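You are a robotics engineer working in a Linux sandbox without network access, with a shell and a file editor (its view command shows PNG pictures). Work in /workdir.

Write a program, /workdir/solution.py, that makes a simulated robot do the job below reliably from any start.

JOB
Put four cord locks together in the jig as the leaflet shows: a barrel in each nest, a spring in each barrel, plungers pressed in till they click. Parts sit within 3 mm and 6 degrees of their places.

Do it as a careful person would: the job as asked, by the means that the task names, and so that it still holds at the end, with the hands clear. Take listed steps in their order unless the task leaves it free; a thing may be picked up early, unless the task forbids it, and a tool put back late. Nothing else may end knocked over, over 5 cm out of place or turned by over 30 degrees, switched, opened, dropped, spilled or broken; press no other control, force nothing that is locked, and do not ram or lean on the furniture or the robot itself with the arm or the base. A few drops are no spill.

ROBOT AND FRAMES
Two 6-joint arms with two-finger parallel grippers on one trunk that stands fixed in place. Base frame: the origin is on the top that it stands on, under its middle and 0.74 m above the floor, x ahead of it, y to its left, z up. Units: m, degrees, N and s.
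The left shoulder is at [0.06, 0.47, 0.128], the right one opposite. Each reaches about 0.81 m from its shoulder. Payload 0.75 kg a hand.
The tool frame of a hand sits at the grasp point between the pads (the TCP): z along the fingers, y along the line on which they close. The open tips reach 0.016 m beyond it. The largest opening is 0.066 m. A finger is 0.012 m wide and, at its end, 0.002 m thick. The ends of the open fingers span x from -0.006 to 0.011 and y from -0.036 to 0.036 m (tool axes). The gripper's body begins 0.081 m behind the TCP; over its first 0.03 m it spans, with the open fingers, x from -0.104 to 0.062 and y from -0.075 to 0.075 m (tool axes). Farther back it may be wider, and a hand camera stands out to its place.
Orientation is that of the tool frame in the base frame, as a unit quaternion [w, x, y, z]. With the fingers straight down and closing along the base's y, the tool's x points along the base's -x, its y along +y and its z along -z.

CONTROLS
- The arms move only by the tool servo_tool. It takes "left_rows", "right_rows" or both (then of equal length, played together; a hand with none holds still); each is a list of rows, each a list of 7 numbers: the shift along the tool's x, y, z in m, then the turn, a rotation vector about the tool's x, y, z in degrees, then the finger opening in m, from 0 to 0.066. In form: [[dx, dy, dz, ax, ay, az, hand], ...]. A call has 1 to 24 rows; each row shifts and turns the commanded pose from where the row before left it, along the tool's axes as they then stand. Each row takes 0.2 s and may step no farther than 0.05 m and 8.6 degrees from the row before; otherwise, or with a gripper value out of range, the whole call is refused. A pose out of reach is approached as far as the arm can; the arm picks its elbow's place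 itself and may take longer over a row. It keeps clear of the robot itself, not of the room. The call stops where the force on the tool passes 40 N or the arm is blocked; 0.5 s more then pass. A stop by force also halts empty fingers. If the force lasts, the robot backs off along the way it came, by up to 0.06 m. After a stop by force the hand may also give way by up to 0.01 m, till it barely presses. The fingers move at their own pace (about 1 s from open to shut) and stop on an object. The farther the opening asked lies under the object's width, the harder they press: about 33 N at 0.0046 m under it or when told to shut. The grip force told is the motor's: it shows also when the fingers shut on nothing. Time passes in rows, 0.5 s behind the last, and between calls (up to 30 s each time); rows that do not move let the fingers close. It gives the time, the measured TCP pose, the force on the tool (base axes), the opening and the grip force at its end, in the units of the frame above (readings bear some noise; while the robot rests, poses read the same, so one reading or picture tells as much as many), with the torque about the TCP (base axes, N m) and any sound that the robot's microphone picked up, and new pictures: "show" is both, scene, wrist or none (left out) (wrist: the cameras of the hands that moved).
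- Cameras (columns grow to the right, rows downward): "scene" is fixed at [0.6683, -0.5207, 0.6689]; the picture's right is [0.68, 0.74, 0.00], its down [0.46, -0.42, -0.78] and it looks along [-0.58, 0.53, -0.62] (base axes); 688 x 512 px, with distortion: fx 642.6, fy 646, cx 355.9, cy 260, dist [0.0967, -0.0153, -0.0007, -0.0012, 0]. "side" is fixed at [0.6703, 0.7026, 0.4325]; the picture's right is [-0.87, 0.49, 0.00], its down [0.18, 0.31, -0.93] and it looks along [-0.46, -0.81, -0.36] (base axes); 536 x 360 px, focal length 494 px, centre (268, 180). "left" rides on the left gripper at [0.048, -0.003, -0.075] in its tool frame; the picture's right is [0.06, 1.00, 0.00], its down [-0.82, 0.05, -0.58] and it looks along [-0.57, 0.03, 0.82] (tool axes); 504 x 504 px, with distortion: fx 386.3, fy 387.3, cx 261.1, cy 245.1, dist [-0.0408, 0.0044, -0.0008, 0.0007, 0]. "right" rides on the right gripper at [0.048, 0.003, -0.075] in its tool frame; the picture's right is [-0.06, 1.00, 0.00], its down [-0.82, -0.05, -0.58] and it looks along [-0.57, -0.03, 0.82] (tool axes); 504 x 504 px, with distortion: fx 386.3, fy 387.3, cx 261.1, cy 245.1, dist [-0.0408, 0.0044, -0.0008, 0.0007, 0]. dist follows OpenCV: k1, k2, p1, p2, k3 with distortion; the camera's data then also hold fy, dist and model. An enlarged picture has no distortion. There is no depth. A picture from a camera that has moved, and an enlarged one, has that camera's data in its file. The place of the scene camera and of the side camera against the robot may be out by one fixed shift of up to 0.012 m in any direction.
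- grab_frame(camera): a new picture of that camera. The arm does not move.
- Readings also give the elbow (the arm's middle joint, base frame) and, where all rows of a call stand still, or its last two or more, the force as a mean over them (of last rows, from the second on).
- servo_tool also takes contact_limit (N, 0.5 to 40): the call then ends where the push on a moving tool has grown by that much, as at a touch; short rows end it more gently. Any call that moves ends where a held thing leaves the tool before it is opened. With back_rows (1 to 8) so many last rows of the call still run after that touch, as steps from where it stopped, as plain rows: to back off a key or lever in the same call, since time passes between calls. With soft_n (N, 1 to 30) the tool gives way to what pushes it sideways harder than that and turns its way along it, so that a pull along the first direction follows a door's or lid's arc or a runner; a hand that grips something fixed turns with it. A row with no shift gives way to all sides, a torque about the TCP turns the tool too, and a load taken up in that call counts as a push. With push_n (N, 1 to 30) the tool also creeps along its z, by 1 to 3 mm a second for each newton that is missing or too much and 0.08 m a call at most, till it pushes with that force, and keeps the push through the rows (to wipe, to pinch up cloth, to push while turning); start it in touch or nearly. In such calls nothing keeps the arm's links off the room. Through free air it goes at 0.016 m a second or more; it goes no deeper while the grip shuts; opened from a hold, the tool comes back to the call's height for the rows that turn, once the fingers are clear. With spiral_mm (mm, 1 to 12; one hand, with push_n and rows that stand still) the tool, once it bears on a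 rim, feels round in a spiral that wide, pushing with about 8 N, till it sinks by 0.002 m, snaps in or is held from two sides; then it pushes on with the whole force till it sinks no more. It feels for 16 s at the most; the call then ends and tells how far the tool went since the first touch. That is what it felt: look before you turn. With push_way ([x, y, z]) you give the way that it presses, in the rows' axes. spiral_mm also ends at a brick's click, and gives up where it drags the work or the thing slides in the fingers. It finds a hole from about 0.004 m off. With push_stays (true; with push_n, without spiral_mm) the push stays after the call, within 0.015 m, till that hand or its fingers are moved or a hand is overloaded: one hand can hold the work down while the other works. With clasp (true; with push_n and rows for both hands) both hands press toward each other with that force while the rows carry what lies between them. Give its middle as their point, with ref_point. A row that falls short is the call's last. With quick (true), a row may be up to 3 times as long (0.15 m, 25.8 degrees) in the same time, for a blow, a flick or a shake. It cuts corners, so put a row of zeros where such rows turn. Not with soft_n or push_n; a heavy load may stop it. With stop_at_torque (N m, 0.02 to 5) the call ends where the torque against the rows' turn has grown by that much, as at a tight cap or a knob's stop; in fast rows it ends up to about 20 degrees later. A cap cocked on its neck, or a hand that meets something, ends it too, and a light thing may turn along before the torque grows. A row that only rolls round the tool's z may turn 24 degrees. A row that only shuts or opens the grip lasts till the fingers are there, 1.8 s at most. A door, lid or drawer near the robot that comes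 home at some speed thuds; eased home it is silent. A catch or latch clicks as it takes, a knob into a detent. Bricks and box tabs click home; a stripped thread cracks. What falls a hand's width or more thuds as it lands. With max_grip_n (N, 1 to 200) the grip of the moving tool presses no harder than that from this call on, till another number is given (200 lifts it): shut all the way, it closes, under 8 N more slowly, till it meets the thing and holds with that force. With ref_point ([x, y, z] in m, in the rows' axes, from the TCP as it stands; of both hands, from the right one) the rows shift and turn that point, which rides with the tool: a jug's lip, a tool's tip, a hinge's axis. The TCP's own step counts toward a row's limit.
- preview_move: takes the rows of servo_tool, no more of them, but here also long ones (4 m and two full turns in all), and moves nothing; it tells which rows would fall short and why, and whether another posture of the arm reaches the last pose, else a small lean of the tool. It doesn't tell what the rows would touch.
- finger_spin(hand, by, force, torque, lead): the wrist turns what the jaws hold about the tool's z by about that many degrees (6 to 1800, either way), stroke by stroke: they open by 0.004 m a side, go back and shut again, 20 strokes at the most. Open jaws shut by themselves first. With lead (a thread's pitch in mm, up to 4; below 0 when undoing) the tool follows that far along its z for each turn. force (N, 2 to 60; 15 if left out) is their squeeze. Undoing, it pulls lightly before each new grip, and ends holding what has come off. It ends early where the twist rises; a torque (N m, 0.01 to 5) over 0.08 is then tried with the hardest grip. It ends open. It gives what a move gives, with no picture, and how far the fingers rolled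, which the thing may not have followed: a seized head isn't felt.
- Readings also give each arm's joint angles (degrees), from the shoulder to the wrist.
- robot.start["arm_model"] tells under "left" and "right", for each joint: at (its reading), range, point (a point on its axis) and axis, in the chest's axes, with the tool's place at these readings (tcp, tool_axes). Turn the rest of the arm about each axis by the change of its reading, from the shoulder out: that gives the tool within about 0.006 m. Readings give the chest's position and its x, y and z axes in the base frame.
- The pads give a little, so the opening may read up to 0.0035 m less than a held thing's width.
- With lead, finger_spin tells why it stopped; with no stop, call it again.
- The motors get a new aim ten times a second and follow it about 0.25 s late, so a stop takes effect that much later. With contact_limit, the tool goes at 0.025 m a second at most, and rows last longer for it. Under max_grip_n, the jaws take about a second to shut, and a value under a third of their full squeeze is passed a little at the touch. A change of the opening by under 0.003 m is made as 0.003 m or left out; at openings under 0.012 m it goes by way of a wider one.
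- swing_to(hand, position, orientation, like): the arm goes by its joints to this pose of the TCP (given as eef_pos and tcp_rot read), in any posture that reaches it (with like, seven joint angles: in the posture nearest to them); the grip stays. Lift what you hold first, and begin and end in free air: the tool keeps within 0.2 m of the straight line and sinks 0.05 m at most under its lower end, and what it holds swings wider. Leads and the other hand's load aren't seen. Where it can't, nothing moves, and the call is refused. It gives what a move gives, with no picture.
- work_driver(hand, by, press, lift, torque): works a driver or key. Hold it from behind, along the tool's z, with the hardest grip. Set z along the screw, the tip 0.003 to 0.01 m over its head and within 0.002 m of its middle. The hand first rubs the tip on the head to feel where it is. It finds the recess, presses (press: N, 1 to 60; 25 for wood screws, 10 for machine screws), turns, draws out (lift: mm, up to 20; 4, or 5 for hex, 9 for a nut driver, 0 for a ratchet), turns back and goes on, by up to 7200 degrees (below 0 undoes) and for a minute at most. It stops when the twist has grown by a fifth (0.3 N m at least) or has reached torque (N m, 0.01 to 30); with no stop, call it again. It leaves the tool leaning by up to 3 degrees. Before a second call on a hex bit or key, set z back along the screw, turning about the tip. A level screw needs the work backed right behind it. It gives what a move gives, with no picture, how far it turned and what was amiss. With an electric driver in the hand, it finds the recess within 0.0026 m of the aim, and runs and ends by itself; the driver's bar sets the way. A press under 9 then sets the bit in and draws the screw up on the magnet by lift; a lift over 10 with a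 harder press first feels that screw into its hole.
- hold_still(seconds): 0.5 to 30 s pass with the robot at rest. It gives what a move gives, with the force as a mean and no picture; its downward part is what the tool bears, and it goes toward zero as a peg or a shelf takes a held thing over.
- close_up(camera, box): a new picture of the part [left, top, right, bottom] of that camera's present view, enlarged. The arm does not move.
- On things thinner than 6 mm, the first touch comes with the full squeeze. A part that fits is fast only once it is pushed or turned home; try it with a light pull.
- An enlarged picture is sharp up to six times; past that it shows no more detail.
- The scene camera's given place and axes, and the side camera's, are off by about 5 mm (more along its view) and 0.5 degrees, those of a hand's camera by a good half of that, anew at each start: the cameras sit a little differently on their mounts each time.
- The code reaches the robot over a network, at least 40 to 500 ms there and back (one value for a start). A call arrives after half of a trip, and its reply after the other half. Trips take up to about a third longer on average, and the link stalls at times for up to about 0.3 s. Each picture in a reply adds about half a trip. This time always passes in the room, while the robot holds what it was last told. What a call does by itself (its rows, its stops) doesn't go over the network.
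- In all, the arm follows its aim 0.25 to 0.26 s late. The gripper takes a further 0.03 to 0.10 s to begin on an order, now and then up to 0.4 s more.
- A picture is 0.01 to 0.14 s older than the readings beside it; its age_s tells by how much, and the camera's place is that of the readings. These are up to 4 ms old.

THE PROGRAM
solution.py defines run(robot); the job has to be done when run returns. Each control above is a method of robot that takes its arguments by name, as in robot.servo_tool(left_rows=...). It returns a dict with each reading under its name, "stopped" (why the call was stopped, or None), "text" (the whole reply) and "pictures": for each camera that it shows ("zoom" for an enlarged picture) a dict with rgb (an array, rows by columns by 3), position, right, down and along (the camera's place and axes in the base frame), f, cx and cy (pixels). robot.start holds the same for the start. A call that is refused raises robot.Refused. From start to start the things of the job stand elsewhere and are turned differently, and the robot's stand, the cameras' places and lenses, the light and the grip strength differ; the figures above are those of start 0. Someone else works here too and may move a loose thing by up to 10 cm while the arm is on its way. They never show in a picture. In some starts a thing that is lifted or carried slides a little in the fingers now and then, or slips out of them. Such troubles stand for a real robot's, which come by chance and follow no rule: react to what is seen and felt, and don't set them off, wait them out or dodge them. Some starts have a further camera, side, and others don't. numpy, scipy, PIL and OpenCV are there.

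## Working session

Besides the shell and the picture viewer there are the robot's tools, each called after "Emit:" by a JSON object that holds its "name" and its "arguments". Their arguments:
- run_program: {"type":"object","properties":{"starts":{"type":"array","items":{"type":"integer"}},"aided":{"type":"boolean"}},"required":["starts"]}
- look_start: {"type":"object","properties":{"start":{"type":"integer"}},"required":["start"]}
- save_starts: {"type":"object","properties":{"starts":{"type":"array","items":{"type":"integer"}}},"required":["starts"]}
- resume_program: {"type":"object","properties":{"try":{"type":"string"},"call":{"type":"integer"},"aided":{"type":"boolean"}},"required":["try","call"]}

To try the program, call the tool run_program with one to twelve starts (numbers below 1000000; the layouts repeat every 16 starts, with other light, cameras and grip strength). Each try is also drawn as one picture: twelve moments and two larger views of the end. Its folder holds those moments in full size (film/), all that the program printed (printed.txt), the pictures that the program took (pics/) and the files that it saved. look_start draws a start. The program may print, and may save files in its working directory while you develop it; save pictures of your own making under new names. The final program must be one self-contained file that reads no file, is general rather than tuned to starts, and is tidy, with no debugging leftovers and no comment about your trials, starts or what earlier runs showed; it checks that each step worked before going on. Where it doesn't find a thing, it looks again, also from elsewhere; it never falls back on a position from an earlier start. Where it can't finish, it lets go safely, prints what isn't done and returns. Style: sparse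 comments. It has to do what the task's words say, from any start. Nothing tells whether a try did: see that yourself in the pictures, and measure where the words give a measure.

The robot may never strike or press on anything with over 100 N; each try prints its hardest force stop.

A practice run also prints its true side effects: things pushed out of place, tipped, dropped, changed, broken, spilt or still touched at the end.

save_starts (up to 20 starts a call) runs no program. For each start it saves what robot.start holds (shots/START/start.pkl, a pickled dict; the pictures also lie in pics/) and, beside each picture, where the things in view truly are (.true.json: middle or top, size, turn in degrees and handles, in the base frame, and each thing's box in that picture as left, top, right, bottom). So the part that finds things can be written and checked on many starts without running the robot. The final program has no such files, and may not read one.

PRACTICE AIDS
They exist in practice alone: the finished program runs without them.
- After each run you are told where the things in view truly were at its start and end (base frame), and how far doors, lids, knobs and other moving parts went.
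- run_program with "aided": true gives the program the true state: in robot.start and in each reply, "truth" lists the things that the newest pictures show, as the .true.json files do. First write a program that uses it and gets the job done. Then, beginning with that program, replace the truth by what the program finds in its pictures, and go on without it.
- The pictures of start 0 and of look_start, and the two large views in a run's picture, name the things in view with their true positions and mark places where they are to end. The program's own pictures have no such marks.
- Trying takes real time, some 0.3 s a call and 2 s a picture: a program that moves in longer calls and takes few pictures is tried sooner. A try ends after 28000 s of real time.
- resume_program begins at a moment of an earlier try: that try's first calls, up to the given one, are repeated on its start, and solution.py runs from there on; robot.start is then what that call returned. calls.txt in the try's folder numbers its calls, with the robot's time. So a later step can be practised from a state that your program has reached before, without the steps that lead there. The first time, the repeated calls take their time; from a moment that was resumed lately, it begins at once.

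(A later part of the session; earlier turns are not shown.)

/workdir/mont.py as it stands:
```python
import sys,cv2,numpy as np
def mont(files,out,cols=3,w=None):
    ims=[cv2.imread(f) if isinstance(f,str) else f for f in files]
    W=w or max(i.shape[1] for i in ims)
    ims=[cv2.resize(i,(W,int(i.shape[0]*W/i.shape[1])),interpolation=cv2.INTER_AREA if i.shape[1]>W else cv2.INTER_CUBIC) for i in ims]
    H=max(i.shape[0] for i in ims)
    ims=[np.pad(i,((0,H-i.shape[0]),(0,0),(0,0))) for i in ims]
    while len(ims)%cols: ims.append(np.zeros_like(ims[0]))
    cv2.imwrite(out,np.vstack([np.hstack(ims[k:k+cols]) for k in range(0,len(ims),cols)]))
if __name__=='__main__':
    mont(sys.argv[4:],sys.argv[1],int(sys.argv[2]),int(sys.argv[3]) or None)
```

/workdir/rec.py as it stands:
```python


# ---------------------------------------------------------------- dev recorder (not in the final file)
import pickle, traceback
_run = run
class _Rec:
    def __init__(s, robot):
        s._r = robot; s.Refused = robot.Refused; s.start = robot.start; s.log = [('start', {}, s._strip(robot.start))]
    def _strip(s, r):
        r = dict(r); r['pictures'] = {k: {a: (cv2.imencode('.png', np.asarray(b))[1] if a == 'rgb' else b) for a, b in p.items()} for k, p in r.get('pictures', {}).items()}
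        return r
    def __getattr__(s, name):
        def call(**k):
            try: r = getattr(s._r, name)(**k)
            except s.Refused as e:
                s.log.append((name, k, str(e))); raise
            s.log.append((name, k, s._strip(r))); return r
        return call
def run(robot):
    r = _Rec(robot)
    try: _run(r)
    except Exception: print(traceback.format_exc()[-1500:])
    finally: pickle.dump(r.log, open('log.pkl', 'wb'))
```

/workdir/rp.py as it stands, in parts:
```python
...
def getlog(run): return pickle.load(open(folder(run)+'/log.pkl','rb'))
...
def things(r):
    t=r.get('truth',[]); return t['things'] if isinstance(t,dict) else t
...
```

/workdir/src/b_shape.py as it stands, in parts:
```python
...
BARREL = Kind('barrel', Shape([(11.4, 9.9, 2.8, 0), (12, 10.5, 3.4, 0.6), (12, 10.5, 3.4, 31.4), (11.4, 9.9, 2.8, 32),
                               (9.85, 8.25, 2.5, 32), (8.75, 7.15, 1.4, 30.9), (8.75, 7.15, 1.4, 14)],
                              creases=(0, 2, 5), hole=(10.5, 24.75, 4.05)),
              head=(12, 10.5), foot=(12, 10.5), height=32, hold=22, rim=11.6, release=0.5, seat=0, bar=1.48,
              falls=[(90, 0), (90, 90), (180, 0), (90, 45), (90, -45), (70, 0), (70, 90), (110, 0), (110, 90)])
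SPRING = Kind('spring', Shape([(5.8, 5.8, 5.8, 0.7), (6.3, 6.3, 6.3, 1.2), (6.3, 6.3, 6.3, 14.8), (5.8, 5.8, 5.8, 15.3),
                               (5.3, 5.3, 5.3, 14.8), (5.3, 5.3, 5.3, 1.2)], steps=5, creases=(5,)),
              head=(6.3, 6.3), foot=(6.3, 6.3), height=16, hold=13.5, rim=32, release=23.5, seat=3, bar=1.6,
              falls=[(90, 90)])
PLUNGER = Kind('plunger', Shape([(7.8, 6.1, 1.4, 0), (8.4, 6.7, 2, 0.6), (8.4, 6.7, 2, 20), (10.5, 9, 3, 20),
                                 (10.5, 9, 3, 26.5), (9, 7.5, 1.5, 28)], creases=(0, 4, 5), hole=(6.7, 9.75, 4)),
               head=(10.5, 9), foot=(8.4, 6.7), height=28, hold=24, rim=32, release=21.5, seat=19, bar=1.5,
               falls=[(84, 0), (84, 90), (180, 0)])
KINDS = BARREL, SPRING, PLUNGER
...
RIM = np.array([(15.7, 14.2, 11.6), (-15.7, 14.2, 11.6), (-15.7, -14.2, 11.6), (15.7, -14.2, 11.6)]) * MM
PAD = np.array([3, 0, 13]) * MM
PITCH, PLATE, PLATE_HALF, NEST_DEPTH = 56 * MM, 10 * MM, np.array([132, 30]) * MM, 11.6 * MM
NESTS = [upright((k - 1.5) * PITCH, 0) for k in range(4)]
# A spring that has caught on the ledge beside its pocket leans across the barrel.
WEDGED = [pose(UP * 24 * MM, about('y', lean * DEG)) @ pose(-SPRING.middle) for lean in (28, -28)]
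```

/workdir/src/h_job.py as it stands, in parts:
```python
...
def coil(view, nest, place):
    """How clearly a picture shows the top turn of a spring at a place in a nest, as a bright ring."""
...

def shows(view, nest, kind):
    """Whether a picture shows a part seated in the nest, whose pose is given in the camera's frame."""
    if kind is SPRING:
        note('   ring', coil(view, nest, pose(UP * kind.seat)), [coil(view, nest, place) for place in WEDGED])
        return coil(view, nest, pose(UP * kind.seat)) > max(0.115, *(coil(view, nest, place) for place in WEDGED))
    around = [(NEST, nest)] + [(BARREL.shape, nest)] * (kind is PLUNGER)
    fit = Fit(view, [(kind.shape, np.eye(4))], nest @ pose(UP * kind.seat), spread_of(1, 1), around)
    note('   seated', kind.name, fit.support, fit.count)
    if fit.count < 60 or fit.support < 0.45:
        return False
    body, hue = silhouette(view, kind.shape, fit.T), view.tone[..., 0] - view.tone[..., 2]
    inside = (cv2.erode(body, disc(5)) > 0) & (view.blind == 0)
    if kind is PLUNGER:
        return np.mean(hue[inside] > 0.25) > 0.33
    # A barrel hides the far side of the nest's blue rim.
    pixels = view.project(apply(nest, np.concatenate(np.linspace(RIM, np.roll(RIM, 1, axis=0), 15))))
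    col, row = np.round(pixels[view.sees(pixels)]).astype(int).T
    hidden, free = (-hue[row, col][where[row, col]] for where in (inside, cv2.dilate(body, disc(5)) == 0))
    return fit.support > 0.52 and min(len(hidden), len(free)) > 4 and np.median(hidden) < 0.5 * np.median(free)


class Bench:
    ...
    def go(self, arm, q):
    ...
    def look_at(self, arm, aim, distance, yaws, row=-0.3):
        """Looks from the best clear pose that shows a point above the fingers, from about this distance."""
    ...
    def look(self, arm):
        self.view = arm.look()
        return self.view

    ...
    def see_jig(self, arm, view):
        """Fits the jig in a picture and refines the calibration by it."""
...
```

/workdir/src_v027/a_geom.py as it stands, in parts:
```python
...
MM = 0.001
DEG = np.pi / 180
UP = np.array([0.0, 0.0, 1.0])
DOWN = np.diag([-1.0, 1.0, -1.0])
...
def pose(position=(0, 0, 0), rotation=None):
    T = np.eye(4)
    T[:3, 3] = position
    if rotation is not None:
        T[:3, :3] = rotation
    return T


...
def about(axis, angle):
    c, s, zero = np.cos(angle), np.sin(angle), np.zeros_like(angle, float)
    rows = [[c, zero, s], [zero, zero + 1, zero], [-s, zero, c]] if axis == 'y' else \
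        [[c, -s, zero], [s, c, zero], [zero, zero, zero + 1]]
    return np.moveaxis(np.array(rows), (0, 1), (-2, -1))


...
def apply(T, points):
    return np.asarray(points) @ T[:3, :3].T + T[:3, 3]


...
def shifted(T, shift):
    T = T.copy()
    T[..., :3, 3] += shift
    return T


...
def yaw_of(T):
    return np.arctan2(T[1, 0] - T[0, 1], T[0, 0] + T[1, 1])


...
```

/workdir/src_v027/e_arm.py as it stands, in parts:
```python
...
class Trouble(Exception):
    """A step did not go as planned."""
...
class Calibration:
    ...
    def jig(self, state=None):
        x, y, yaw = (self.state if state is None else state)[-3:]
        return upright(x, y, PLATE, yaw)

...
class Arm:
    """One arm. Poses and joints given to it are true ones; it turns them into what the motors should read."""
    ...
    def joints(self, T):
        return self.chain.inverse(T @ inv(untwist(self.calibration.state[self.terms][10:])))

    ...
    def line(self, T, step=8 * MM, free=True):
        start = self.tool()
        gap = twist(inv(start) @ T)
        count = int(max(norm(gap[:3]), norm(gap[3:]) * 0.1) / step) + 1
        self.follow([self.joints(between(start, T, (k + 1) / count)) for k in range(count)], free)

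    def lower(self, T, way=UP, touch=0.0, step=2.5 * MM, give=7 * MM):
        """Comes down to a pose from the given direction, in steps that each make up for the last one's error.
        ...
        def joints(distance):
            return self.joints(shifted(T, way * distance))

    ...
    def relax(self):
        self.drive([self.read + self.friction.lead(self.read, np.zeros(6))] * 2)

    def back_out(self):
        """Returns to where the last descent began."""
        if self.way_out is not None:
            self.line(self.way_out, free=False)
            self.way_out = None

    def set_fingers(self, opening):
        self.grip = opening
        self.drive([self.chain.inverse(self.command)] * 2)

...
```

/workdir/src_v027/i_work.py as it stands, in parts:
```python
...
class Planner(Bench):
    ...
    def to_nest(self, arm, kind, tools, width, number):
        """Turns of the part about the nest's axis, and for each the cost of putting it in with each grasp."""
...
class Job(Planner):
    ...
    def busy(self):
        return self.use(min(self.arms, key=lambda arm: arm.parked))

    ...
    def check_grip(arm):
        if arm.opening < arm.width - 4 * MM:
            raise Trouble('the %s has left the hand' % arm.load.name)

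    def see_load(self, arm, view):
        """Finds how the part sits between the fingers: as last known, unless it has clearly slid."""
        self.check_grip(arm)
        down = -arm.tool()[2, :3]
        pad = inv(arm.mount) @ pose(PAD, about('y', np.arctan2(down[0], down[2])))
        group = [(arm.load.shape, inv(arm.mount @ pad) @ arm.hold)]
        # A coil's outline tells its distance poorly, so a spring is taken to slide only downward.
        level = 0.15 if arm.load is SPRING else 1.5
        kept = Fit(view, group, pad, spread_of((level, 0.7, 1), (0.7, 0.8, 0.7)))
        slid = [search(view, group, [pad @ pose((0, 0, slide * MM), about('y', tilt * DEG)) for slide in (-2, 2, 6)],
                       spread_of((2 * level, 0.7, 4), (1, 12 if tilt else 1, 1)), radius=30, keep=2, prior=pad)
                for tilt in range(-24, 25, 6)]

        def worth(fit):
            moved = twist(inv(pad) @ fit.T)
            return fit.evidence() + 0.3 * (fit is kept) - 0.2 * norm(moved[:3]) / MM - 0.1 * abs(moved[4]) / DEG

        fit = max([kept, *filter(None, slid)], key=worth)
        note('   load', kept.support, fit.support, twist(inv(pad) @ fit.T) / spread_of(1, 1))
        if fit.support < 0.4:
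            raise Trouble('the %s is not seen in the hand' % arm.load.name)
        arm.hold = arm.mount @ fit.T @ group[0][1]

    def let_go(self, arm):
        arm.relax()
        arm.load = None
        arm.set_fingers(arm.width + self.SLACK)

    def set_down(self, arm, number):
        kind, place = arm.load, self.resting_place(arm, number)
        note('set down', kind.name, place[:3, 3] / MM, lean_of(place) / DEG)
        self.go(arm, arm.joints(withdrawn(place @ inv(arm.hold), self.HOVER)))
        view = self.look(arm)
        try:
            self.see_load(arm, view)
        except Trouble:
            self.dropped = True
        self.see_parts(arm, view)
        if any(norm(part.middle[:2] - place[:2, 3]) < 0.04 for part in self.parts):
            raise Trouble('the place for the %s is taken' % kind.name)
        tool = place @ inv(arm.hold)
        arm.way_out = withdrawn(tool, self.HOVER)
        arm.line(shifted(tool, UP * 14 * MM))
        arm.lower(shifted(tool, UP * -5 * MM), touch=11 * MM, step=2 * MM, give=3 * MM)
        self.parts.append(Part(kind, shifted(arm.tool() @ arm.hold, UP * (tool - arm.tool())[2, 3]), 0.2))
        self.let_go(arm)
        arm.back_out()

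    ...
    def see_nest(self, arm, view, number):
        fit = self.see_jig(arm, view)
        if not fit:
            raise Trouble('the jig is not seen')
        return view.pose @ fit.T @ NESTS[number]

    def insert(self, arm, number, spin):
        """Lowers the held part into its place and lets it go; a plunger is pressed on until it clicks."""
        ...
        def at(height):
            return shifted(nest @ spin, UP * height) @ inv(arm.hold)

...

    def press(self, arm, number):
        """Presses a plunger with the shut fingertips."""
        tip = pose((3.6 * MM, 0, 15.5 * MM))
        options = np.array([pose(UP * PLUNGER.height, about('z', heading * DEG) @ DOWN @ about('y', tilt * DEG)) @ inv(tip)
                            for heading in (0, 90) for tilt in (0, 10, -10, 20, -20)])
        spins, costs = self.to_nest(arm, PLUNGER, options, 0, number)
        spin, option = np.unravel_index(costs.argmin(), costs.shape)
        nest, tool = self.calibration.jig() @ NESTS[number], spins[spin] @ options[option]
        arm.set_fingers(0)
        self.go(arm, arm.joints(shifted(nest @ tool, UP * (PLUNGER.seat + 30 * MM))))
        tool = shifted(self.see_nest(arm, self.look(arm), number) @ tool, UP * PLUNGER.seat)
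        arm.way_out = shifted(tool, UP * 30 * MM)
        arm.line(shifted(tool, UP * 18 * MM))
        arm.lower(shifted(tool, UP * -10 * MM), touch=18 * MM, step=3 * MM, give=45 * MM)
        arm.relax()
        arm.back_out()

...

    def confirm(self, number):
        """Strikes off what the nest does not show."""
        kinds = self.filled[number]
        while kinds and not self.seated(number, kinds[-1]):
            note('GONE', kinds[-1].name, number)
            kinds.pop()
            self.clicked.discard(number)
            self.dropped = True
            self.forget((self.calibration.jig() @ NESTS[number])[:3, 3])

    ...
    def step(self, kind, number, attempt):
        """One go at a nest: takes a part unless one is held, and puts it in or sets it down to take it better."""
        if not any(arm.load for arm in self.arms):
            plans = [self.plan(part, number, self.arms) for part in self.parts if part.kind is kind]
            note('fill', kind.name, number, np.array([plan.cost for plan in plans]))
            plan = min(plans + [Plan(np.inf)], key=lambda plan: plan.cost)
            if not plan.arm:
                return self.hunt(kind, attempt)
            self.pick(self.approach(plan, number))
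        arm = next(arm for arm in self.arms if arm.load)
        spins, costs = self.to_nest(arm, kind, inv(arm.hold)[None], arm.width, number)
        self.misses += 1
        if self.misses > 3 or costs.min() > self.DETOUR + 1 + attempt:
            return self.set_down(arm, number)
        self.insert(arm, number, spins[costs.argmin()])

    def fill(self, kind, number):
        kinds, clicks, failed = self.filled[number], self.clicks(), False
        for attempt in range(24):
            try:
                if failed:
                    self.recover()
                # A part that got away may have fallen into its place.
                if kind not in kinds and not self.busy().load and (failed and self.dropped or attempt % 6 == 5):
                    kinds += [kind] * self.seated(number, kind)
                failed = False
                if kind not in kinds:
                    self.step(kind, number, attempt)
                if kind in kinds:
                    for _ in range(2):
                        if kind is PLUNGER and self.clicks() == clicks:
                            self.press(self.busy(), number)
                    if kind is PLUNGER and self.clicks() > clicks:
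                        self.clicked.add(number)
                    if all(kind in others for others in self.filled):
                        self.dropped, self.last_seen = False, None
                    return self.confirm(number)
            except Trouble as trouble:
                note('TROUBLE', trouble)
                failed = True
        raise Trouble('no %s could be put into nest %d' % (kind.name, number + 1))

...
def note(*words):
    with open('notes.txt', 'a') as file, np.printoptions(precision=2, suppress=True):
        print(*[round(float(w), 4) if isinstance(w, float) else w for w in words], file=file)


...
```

```bash
cd /workdir; python3 - <<'E'
p='src/h_job.py'; s=open(p).read()
s=s.replace('''        note('   ring', coil(view, nest, pose(UP * kind.seat)), [coil(view, nest, place) for place in WEDGED])
        return coil(view, nest, pose(UP * kind.seat)) > max(0.115, *(coil(view, nest, place) for place in WEDGED))
''','''        note('   ring', coil(view, nest, pose(UP * kind.seat)))
        return coil(view, nest, pose(UP * kind.seat)) > 0.115
''')
s=s.replace('''def shows(view, nest, kind):''','''def wedged(view, nest):
    """To which side along the jig (1, -1 or 0) a spring leans that has caught on the ledge beside its pocket."""
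    clear = {side: coil(view, nest, pose(UP * 24 * MM, about('y', side * 28 * DEG)) @ pose(-SPRING.middle)) for side in (1, -1)}
    side = max(clear, key=clear.get)
    note('   wedge', side, clear[side])
    return side * (clear[side] > max(0.18, 1.3 * coil(view, nest, pose(UP * SPRING.seat))))


def shows(view, nest, kind):''')
open(p,'w').write(s)
p='src/b_shape.py'; s=open(p).read()
s=s[:s.index('# A spring that has caught')]; open(p,'w').write(s)

p='src/e_arm.py'; s=open(p).read()
s=s.replace('''    def back_out(self):''','''    def centre(self, T, way):
        """Corrects the pose until it is close to T along one direction and not much under it."""
        for _ in range(6):
            miss = (self.tool() - T)[:3, 3]
            note('   centre', miss @ way / MM, miss[2] / MM)
            if abs(miss @ way) < 0.9 * MM and miss[2] > -2.2 * MM:
                return
            self.line(shifted(T, -0.3 * way * (miss @ way)), free=False)

    def back_out(self):''')
open(p,'w').write(s)

p='src/i_work.py'; s=open(p).read()
s=s.replace('''    def let_go(self, arm):
        arm.relax()
        arm.load = None''','''    def let_go(self, arm):
        arm.load = None''')
s=s.replace('''(tool - arm.tool())[2, 3]), 0.2))
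        self.let_go(arm)''','''(tool - arm.tool())[2, 3]), 0.2))
        arm.relax()
        self.let_go(arm)''')
s=s.replace('''        self.check_grip(arm)
        self.let_go(arm)
''','''        self.check_grip(arm)
        arm.relax()
        if kind is SPRING:
            arm.centre(at(release), nest[:3, 0])
        self.let_go(arm)
''')
old=s[s.index('    def press(self'):s.index('    def confirm(')]
new='''    def point_at(self, arm, number, headings):
        """Brings the shut fingertips over a nest. Returns the tool's pose that would put them on the nest's floor."""
        options = np.array([pose(rotation=about('z', heading * DEG) @ DOWN @ about('y', tilt * DEG)) @ pose(-TIP)
                            for heading in headings for tilt in (0, 10, -10, 20, -20)])
        spins, costs = self.to_nest(arm, PLUNGER, shifted(options, UP * PLUNGER.height), 0, number)
        spin, option = np.unravel_index(costs.argmin(), costs.shape)
        tool = spins[spin] @ options[option]
        arm.set_fingers(0)
        self.go(arm, arm.joints(shifted(self.calibration.jig() @ NESTS[number] @ tool, UP * 77 * MM)))
        tool = self.see_nest(arm, self.look(arm), number) @ tool
        arm.way_out = shifted(tool, UP * 77 * MM)
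        return tool

    def press(self, arm, number):
        """Presses a plunger with the shut fingertips."""
        tool = shifted(self.point_at(arm, number, (0, 90)), UP * (PLUNGER.seat + PLUNGER.height))
        arm.line(shifted(tool, UP * 18 * MM))
        arm.lower(shifted(tool, UP * -10 * MM), touch=18 * MM, step=3 * MM, give=45 * MM)
        arm.relax()
        arm.back_out()

    def stroke(self, arm, number, side):
        """Strokes the top of a wedged spring toward its foot, which lets it drop in."""
        tool, way = shifted(self.point_at(arm, number, (90,)), UP * (BARREL.height + MM)), side * self.calibration.jig()[:3, 0]
        arm.line(shifted(tool, (4.5 * way + 12 * UP) * MM))
        arm.lower(shifted(tool, 4.5 * way * MM), touch=3 * MM, give=2 * MM)
        for along in np.arange(3, -10, -1.5) * MM:
            arm.line(shifted(tool, along * way), free=False)
        arm.line(shifted(arm.tool(), UP * 12 * MM), free=False)
        arm.back_out()
        arm.set_fingers(2 * SPRING.head[0] + self.SLACK)

    def seated(self, number, kind):
        """Whether a look from above shows a part in its place; a wedged spring is helped there first."""
        arm = self.busy()
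        nest, heading = self.calibration.jig() @ NESTS[number], yaw_of(arm.tool() @ pose(rotation=DOWN))
        for turned, distance in ((0, 0.13), (90, 0.15), (self.random.uniform(20, 160), 0.17), (0, 0.15)):
            view = self.look(arm) if kind is not SPRING and distance < 0.15 else \\
                self.look_at(arm, apply(nest, UP * 0.02), distance, heading + np.array([turned, -turned]) * DEG, -0.5)
            fit = self.see_jig(arm, view)
            side = fit and kind is SPRING and wedged(view, fit.T @ NESTS[number])
            if side:
                self.stroke(arm, number, side)
            elif fit and shows(view, fit.T @ NESTS[number], kind):
                return True
        if side:
            raise Trouble('the spring is wedged in nest %d' % (number + 1))
        return False

'''
s=s.replace(old,new)
s=s.replace('''            return self.set_down(arm, number)
        self.insert(arm, number, spins[costs.argmin()])
''','''            self.set_down(arm, number)
            if self.misses > 3:
                self.confirm(number)
        else:
            self.insert(arm, number, spins[costs.argmin()])
''')
s=s.replace('''        for attempt in range(24):
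            try:
''','''        for attempt in range(24):
            if len(kinds) < KINDS.index(kind):
                return
            try:
''')
open(p,'w').write(s)
p='src/b_shape.py'; s=open(p).read()
s=s.replace("PAD = np.array([3, 0, 13]) * MM\n","PAD, TIP = np.array([(3, 0, 13), (3.6, 0, 15.5)]) * MM\n"); open(p,'w').write(s)
E
sed -n '30,104p' src/a_geom.py; cat inj.py
cat > inj2.py <<'E'


_centre = Arm.centre
def centre(self, T, way):
    self.n_inj = getattr(self, 'n_inj', 0) + 1
    _centre(self, shifted(T, way * 2.6 * MM * (1 if self.n_inj % 2 else -1)), way)
Arm.centre = centre
E
./build.sh inj2.py
```

```text
    if rotation is not None:
        T[:3, :3] = rotation
    return T


def turn(vector):
    return Rotation.from_rotvec(vector).as_matrix()


def about(axis, angle):
    c, s, zero = np.cos(angle), np.sin(angle), np.zeros_like(angle, float)
    rows = [[c, zero, s], [zero, zero + 1, zero], [-s, zero, c]] if axis == 'y' else \
        [[c, -s, zero], [s, c, zero], [zero, zero, zero + 1]]
    return np.moveaxis(np.array(rows), (0, 1), (-2, -1))


def rotvec(R):
    return Rotation.from_matrix(R[:3, :3]).as_rotvec()


def upright(x, y, z=0.0, yaw=0.0):
    return pose((x, y, z), turn(UP * yaw))


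def inv(T):
    return pose(-T[:3, :3].T @ T[:3, 3], T[:3, :3].T)


def apply(T, points):
    return np.asarray(points) @ T[:3, :3].T + T[:3, 3]


def carried(poses, points):
    return points[..., :3] @ np.swapaxes(poses[:, :3, :3], 1, 2) + poses[:, None, :3, 3]


def twist(T):
    return np.r_[T[:3, 3], rotvec(T)]


def untwist(v):
    return pose(v[:3], turn(v[3:]))


def shifted(T, shift):
    T = T.copy()
    T[..., :3, 3] += shift
    return T


def between(A, B, share):
    return pose(A[:3, 3] + share * (B[:3, 3] - A[:3, 3]), A[:3, :3] @ turn(share * rotvec(inv(A) @ B)))


def yaw_of(T):
    return np.arctan2(T[1, 0] - T[0, 1], T[0, 0] + T[1, 1])


def lean_of(T):
    return np.arccos(np.clip(T[2, 2], -1, 1))


def tilt_of(tools):
    return np.arccos(np.clip(-tools[..., 2, 2], -1, 1))


def spread_of(shift, angle):
    return np.r_[np.broadcast_to(shift, 3) * MM, np.broadcast_to(angle, 3) * DEG]


def norm(v):
    return np.linalg.norm(v, axis=-1)


def unit(v):


# ---------------------------------------------------------------- dev only: lets one part of each kind go in mid-air, to try the recovery
_pick = Job.pick
def _pick2(self, plan):
    _pick(self, plan)
    if not hasattr(self, 'inj'):
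        s = self.robot.start
        self.inj_r = np.random.default_rng(int(1e4 * (abs(s['right_eef_pos'][1]) + abs(s['left_eef_pos'][1]) + s['left_eef_pos'][0])))
        self.inj = {kind: int(self.inj_r.integers(1, 5)) if kind is not BARREL else 99 for kind in KINDS}
    arm, kind = plan.arm, plan.part.kind
    self.inj[kind] -= 1
    if self.inj[kind] == 0:
        T = arm.tool()
        toward = unit((self.calibration.jig()[:3, 3] - T[:3, 3]) * (1, 1, 0))
        for _ in range(20):
            G = shifted(T @ pose(rotation=about('y', self.inj_r.uniform(-25, 25) * DEG)), toward * self.inj_r.uniform(0, 0.04) + UP * self.inj_r.uniform(0, 0.03))
            if self.room.clearance(arm, [arm.joints(G)], self.points(arm), self.posts())[0] > 0.01:
                self.go(arm, arm.joints(G))
                break
        arm.set_fingers(arm.width + 8 * MM)
        arm.set_fingers(0)
        note('INJECTED DROP', kind.name, arm.tool()[:3, 3] / MM)
        arm.astray = True
        raise Trouble('injected')
Job.pick = _pick2
1803 lib.py
```

```bash
cd /workdir && sed -i '/arm.set_fingers(2 \* SPRING.head\[0\] + self.SLACK)/d' src/i_work.py && ./build.sh inj2.py
```

```text
1802 lib.py
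```

Emit:
{"name": "run_program", "arguments": {"starts": [38,1033,1023,1009], "aided": true}}

```text
start 38: the program ran to its end; ended at 788 s after 602 calls; force stops 0; side effects: none; picture: runs/029_start38/film.png
truly, at the start (base frame, m): cord lock barrel middle [0.259, -0.132, 0.016], turned 118.0 degrees; steel spring middle [0.1, -0.271, 0.008], turned 127.0 degrees; cord lock barrel middle [0.307, -0.151, 0.016], turned 134.0 degrees; steel spring middle [0.205, -0.062, 0.008], turned 82.0 degrees; cord lock barrel middle [0.246, -0.226, 0.016], turned 96.0 degrees; steel spring middle [-0.032, -0.167, 0.008], turned 106.0 degrees; cord lock barrel middle [0.134, -0.201, 0.016], turned 93.0 degrees; steel spring middle [0.066, -0.239, 0.008], turned 55.0 degrees; cord lock plunger middle [0.248, 0.205, 0.014], turned 118.0 degrees; cord lock plunger middle [0.036, 0.233, 0.014], turned 82.0 degrees; cord lock plunger middle [0.162, 0.203, 0.014], turned 68.0 degrees; cord lock plunger middle [0.168, 0.295, 0.014], turned 123.0 degrees
truly, at the end (base frame, m): cord lock barrel middle [0.126, 0.094, 0.026], turned -90.0 degrees; cord lock barrel middle [0.126, -0.018, 0.026], turned -90.0 degrees; steel spring middle [0.126, 0.094, 0.021], turned 179.0 degrees; cord lock barrel middle [0.126, -0.074, 0.026], turned 90.0 degrees; steel spring middle [0.126, -0.018, 0.021], turned -166.0 degrees; cord lock barrel middle [0.126, 0.038, 0.026], turned 90.0 degrees; cord lock plunger middle [0.126, -0.018, 0.043], turned -89.0 degrees; cord lock plunger middle [0.126, 0.038, 0.043], turned 89.0 degrees; cord lock plunger middle [0.126, -0.074, 0.043], turned -91.0 degrees; cord lock plunger middle [0.126, 0.094, 0.043], turned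 89.0 degrees
All four cord locks are put together.

start 1033: the program ran to its end; ended at 700 s after 596 calls; force stops 0; side effects: none; picture: runs/029_start1033/film.png
truly, at the start (base frame, m): cord lock barrel middle [0.124, 0.342, 0.016], turned -75.0 degrees; steel spring middle [0.097, 0.279, 0.008], turned -114.0 degrees; cord lock barrel middle [-0.023, 0.133, 0.016], turned -82.0 degrees; steel spring middle [0.261, 0.195, 0.008], turned -126.0 degrees; cord lock barrel middle [-0.001, 0.204, 0.016], turned -69.0 degrees; steel spring middle [0.263, 0.303, 0.008], turned -53.0 degrees; cord lock barrel middle [0.028, 0.114, 0.016], turned -50.0 degrees; steel spring middle [0.207, 0.105, 0.008], turned -77.0 degrees; cord lock plunger middle [0.193, -0.171, 0.014], turned -69.0 degrees; cord lock plunger middle [0.078, -0.235, 0.014], turned -114.0 degrees; cord lock plunger middle [0.022, -0.116, 0.014], turned -104.0 degrees; cord lock plunger middle [0.154, -0.266, 0.014], turned -63.0 degrees; shock cord reel middle [0.5, -0.43, 0.043], turned 30.0 degrees; shock cord reel middle [0.52, -0.31, 0.043], turned 154.0 degrees
truly, at the end (base frame, m): cord lock barrel middle [0.124, 0.124, 0.026], turned -90.0 degrees; steel spring middle [0.124, 0.124, 0.021], turned -25.0 degrees; cord lock barrel middle [0.124, 0.068, 0.026], turned -90.0 degrees; cord lock barrel middle [0.124, -0.044, 0.026], turned 90.0 degrees; steel spring middle [0.124, 0.068, 0.021], turned 15.0 degrees; cord lock barrel middle [0.124, 0.012, 0.026], turned -90.0 degrees; cord lock plunger middle [0.124, 0.124, 0.043], turned -91.0 degrees; cord lock plunger middle [0.124, -0.044, 0.043], turned -91.0 degrees; cord lock plunger middle [0.124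, 0.068, 0.043], turned -91.0 degrees; cord lock plunger middle [0.124, 0.012, 0.043], turned 91.0 degrees; shock cord reel middle [0.5, -0.43, 0.043], turned 30.0 degrees; shock cord reel middle [0.52, -0.31, 0.043], turned 154.0 degrees
All four cord locks are put together.

start 1023: the program ran to its end; ended at 783 s after 624 calls; force stops 0; side effects: none; picture: runs/029_start1023/film.png
truly, at the start (base frame, m): cord lock barrel middle [0.284, -0.261, 0.016], turned 104.0 degrees; steel spring middle [0.137, -0.277, 0.008], turned 125.0 degrees; cord lock barrel middle [0.207, -0.089, 0.016], turned 60.0 degrees; steel spring middle [0.097, -0.229, 0.008], turned 98.0 degrees; cord lock barrel middle [0.284, -0.184, 0.016], turned 47.0 degrees; steel spring middle [0.005, -0.285, 0.008], turned 60.0 degrees; cord lock barrel middle [0.257, -0.087, 0.016], turned 61.0 degrees; steel spring middle [-0.02, -0.206, 0.008], turned 92.0 degrees; cord lock plunger middle [0.046, 0.094, 0.014], turned 115.0 degrees; cord lock plunger middle [0.2, 0.293, 0.014], turned 121.0 degrees; cord lock plunger middle [0.191, 0.198, 0.014], turned 71.0 degrees; cord lock plunger middle [0.146, 0.19, 0.014], turned 100.0 degrees
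truly, at the end (base frame, m): cord lock barrel middle [0.126, -0.074, 0.026], turned 90.0 degrees; steel spring middle [0.126, -0.018, 0.021], turned 64.0 degrees; cord lock barrel middle [0.126, 0.094, 0.026], turned -90.0 degrees; steel spring middle [0.126, 0.039, 0.021], turned -172.0 degrees; cord lock barrel middle [0.126, -0.018, 0.026], turned -90.0 degrees; cord lock barrel middle [0.126, 0.038, 0.026], turned 90.0 degrees; steel spring middle [0.126, 0.094, 0.021], turned -51.0 degrees; cord lock plunger middle [0.126, -0.074, 0.043], turned 89.0 degrees; cord lock plunger middle [0.126, 0.094, 0.043], turned 92.0 degrees; cord lock plunger middle [0.126, -0.018, 0.043], turned -89.0 degrees; cord lock plunger middle [0.126, 0.038, 0.043], turned 91.0 degrees
All four cord locks are put together.

start 1009: the program ran to its end; ended at 818 s after 614 calls; force stops 0; side effects: none; picture: runs/029_start1009/film.png
truly, at the start (base frame, m): cord lock barrel middle [-0.001, 0.338, 0.016], turned -119.0 degrees; steel spring middle [0.056, 0.329, 0.008], turned -99.0 degrees; cord lock barrel middle [-0.018, 0.244, 0.016], turned -91.0 degrees; steel spring middle [0.253, 0.102, 0.008], turned -75.0 degrees; cord lock barrel middle [0.031, 0.188, 0.016], turned -95.0 degrees; steel spring middle [0.208, 0.333, 0.008], turned -79.0 degrees; cord lock barrel middle [0.086, 0.277, 0.016], turned -112.0 degrees; steel spring middle [0.264, 0.177, 0.008], turned -97.0 degrees; cord lock plunger middle [-0.002, -0.17, 0.014], turned -114.0 degrees; cord lock plunger middle [0.178, -0.098, 0.014], turned -92.0 degrees; cord lock plunger middle [0.276, -0.145, 0.014], turned -88.0 degrees; cord lock plunger middle [0.041, -0.09, 0.014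], turned -58.0 degrees; shock cord reel middle [0.5, -0.43, 0.043], turned 30.0 degrees; shock cord reel middle [0.52, -0.31, 0.043], turned 154.0 degrees; leaflet middle [0.447, 0.153, 0.133], turned -79.0 degrees
truly, at the end (base frame, m): cord lock barrel middle [0.124, 0.124, 0.026], turned -90.0 degrees; cord lock barrel middle [0.124, 0.012, 0.026], turned -90.0 degrees; steel spring middle [0.123, -0.044, 0.021], turned -73.0 degrees; cord lock barrel middle [0.124, -0.044, 0.026], turned 90.0 degrees; steel spring middle [0.124, 0.068, 0.021], turned -167.0 degrees; cord lock barrel middle [0.124, 0.068, 0.026], turned -90.0 degrees; steel spring middle [0.123, 0.012, 0.021], turned -5.0 degrees; cord lock plunger middle [0.124, 0.012, 0.043], turned -89.0 degrees; cord lock plunger middle [0.124, 0.124, 0.043], turned -91.0 degrees; cord lock plunger middle [0.124, 0.068, 0.043], turned -90.0 degrees; cord lock plunger middle [0.124, -0.044, 0.043], turned 90.0 degrees; shock cord reel middle [0.5, -0.43, 0.043], turned 30.0 degrees; shock cord reel middle [0.52, -0.31, 0.043], turned 154.0 degrees; leaflet middle [0.447, 0.153, 0.133], turned -79.0 degrees
All four cord locks are put together.
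```

```bash
cd /workdir; for s in 38 1033 1023 1009; do echo == $s; grep 'centre\|wedge\|ring \|TROUBLE\|GONE' runs/029_start$s/notes.txt | grep -v 'insert\|grip\|fill' | tr -s ' ' | tr '\n' ';' | cut -c1-900; echo; done
```

```text
== 38
 centre -1.673 -0.8704; centre -0.5546 1.7639; wedge 1 0.095362306; ring 0.6584128; centre -2.4026 -0.1875; centre -1.2915 -0.283; centre -0.2989 -0.2026; wedge -1 0.10324335; ring 0.2955792; centre 2.6716 -0.5526; centre -0.7439 -1.5716; wedge 1 0.055089355; ring 0.49731016; centre -2.2078 -0.4518; centre -0.6136 0.1491; wedge 1 0.053515434; ring 0.5716151;

== 1033
 centre -3.4456 0.584; centre 0.8767 -0.9913; wedge 1 0.053085923; ring 0.34835386; centre 3.0867 0.717; centre -2.54 1.4359; centre 0.6676 1.2336; wedge -1 0.04699564; ring 0.45248508; centre -1.6807 0.6629; centre -0.4842 0.0489; wedge -1 0.22701573; ring 0.58274317; centre 2.5055 -0.103; centre -0.6838 0.2989; wedge -1 0.042706847; ring 0.4775374;

== 1023
 centre -3.8429 -0.6038; centre -0.9559 -0.7072; centre 0.6373 -0.5136; wedge -1 0.14372444; ring 0.3990351; centre 2.0883 0.5942; centre 0.0863 -0.5134; wedge 1 0.113024354; ring 0.5056368; centre -3.5423 -0.6755; centre 1.0414 1.2072; centre -0.5553 -0.994; wedge 1 0.09671712; ring 0.45183754; centre 2.042 -0.2907; centre -1.7579 -1.9011; centre -0.3597 0.1093; wedge 1 0.0633266; ring 0.80613387;

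== 1009
 centre -2.5888 0.4131; centre 0.8059 -2.5892; centre 0.2106 -1.7849; wedge -1 0.051245213; ring 0.5269797; centre 2.5616 -1.26; centre 0.0529 0.7528; wedge 1 0.11953056; ring 0.34920144; centre -1.8227 -0.3446; centre 1.2567 -1.2427; centre -0.2272 -0.2413; wedge -1 0.0509938; ring 0.49232697; centre 3.1514 -0.0507; centre -0.2637 -0.219; wedge 1 0.049357533; ring 0.50391495;
```

```bash
cd /workdir && cat > tmp/rel4.py <<'E'
from rp import *
import os
for run in sys.argv[1:]:
    log=getlog(run); prev=None
    for n,(c,k,r) in enumerate(log):
        if isinstance(r,str) or c!='servo_tool': continue
        hand='left' if 'left_rows' in k else 'right'; g=k[hand+'_rows'][-1][-1]
        if prev and prev[0]==0 and g>0.02 and 0.010<prev[1][hand+'_opening']<0.0125:
            a=[t for t in things(prev[1]) if 'spring' in t['name'] and t['centre'][2]>0.038]
            if a:
                a=a[0]; b=[t for t in things(r) if 'spring' in t['name'] and np.hypot(*(np.array(t['centre'])-a['centre'])[:2])<0.01]
                bar=[t for t in things(prev[1]) if 'barrel' in t['name'] and np.hypot(*(np.array(t['centre'])-a['centre'])[:2])<0.01]
                from scipy.spatial.transform import Rotation as R
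                w,x,y,z=r[hand+'_tcp_rot']; M=R.from_quat([x,y,z,w]).as_matrix()
                print(run[:3],run[9:].ljust(4),n,hand[0],'off',(np.array(a['centre'])-bar[0]['centre'])[:2]*1000 if bar else None,'foot',a['foot_top_z'][0],'tilt',a['tilt'],'toolY',M[:2,1].round(2),'toolZ',M[:2,2].round(2),'moved',(np.array(r[hand+'_eef_pos'])-prev[1][hand+'_eef_pos'])*1000,'->',b and b[0]['tilt'])
        prev=(g,r)
E
./py tmp/rel4.py 029_start38 029_start1033 029_start1023 029_start1009 027_start38 027_start1033
```

```text
029 38   276 l off [-1.  2.] foot 0.04 tilt 1 toolY [-0.04  1.  ] toolZ [ 0.14 -0.02] moved [ 0.1 -0.1  0.1] -> 0
029 38   327 r off [-1.  2.] foot 0.036 tilt 1 toolY [-0.53 -0.85] toolZ [-0.24  0.17] moved [ 1.1 -0.3 -0.2] -> 0
029 38   374 r off [ 0. -3.] foot 0.032 tilt 2 toolY [0.03 1.  ] toolZ [-0.06  0.01] moved [ 1.1 -0.3  0.1] -> 0
029 38   414 r off [0. 2.] foot 0.036 tilt 1 toolY [-0.24  0.97] toolZ [0.23 0.08] moved [0.4 0.3 0.3] -> 0
029 1033 267 l off [0. 2.] foot 0.033 tilt 3 toolY [0.26 0.96] toolZ [ 0.15 -0.09] moved [ 0.5 -0.2  0.6] -> 0
029 1033 308 l off [ 0. -2.] foot 0.036 tilt 0 toolY [-0.01  1.  ] toolZ [-0.02 -0.05] moved [-0.1  0.4  0.2] -> 0
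029 1033 349 l off [0. 2.] foot 0.038 tilt 0 toolY [-0.72  0.69] toolZ [-0.11 -0.14] moved [0.  0.1 0. ] -> 0
029 1033 392 l off [ 0. -2.] foot 0.036 tilt 1 toolY [-0.23 -0.97] toolZ [-0.26  0.02] moved [-0.1 -0.1  0.1] -> 0
029 1023 288 r off [-1.  2.] foot 0.035 tilt 1 toolY [-0.87  0.49] toolZ [0.14 0.23] moved [ 0.2 -0.1 -0.1] -> 0
029 1023 330 r off [ 0. -3.] foot 0.034 tilt 1 toolY [-0.27  0.96] toolZ [0.11 0.04] moved [ 0.6 -1.4  0.5] -> 0
029 1023 375 r off [1. 2.] foot 0.037 tilt 0 toolY [ 0. -1.] toolZ [-0.29  0.01] moved [-0.1 -0.5  0.2] -> 0
029 1023 419 r off [ 0. -3.] foot 0.035 tilt 0 toolY [ 0.01 -1.  ] toolZ [0.26 0.  ] moved [-0.4  0.1  0. ] -> 0
029 1009 287 l off [-1.  3.] foot 0.034 tilt 0 toolY [0.21 0.98] toolZ [ 0.13 -0.02] moved [ 0.2 -0.2  0.8] -> 0
029 1009 332 l off [ 0. -3.] foot 0.037 tilt 2 toolY [ 0.05 -1.  ] toolZ [0.02 0.  ] moved [ 0.1 -0.2  0.2] -> 0
029 1009 380 l off [0. 2.] foot 0.035 tilt 7 toolY [-0.05  1.  ] toolZ [0.4  0.02] moved [0.  0.  0.1] -> 0
029 1009 420 l off [ 1. -3.] foot 0.033 tilt 0 toolY [-0.04  1.  ] toolZ [-0.41  0.  ] moved [ 0.   0.1 -0.1] -> 0
027 38   278 l off [-1.  2.] foot 0.037 tilt 1 toolY [-0.04  1.  ] toolZ [ 0.14 -0.01] moved [0.3 0.  0.1] -> 28
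027 38   321 r off [ 0. -1.] foot 0.032 tilt 1 toolY [ 0.23 -0.97] toolZ [-0.01  0.01] moved [-0.1  0.2  0.3] -> 0
027 38   362 r off [-1. -1.] foot 0.034 tilt 3 toolY [-0.52 -0.85] toolZ [-0.21  0.13] moved [-0.1  0.1  0.1] -> 0
027 38   406 r off [0. 0.] foot 0.034 tilt 10 toolY [0.52 0.85] toolZ [ 0.08 -0.05] moved [0.1 0.  0.1] -> 0
027 1033 269 l off [-1.  1.] foot 0.033 tilt 2 toolY [0.26 0.97] toolZ [ 0.08 -0.06] moved [-0.2 -1.3  0.1] -> 0
027 1033 309 l off [-1.  2.] foot 0.034 tilt 0 toolY [-0.01  1.  ] toolZ [-0.02 -0.04] moved [0.7 0.1 0. ] -> 0
027 1033 350 l off [0. 2.] foot 0.035 tilt 1 toolY [-0.26  0.96] toolZ [-0.13 -0.07] moved [0.4 0.  0.1] -> 0
027 1033 392 l off [0. 3.] foot 0.036 tilt 3 toolY [-0.23 -0.97] toolZ [-0.22  0.01] moved [-0.1  0.   0.1] -> 28
```

```bash
cd /workdir && ls && cp -r src src_v029 && wc -l src/*.py && cat build.sh
```

```text
__pycache__
an1.py
an2.py
build.sh
devlib.py
dv.py
errmodel.py
errs.py
exp1.py
exp_base.py
fitfing.py
fitjig.py
fitparts.py
geo0.py
inj.py
inj2.py
lags.py
lib.py
mkdata.py
mont.py
pics
py
rec.py
rp.py
runs
shots
solution.py
src
src_v011
src_v015
src_v016
src_v018
src_v021
src_v023
src_v027
start0
tmp
tri.py
tri2.py
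  105 src/a_geom.py
  130 src/b_shape.py
  210 src/c_view.py
   36 src/d_kin.py
  269 src/e_arm.py
  120 src/f_room.py
  154 src/g_parts.py
  278 src/h_job.py
  500 src/i_work.py
 1802 total
#!/bin/bash
# ./build.sh        -> dev solution.py (with recorder and dev.py extras) and lib.py ; ./build.sh final -> clean solution.py
cat src/[a-z]_*.py > lib.py
if [ "$1" = final ]; then cp lib.py solution.py; else cat lib.py $1 rec.py > solution.py; fi
python3 -m py_compile solution.py && wc -l lib.py
```

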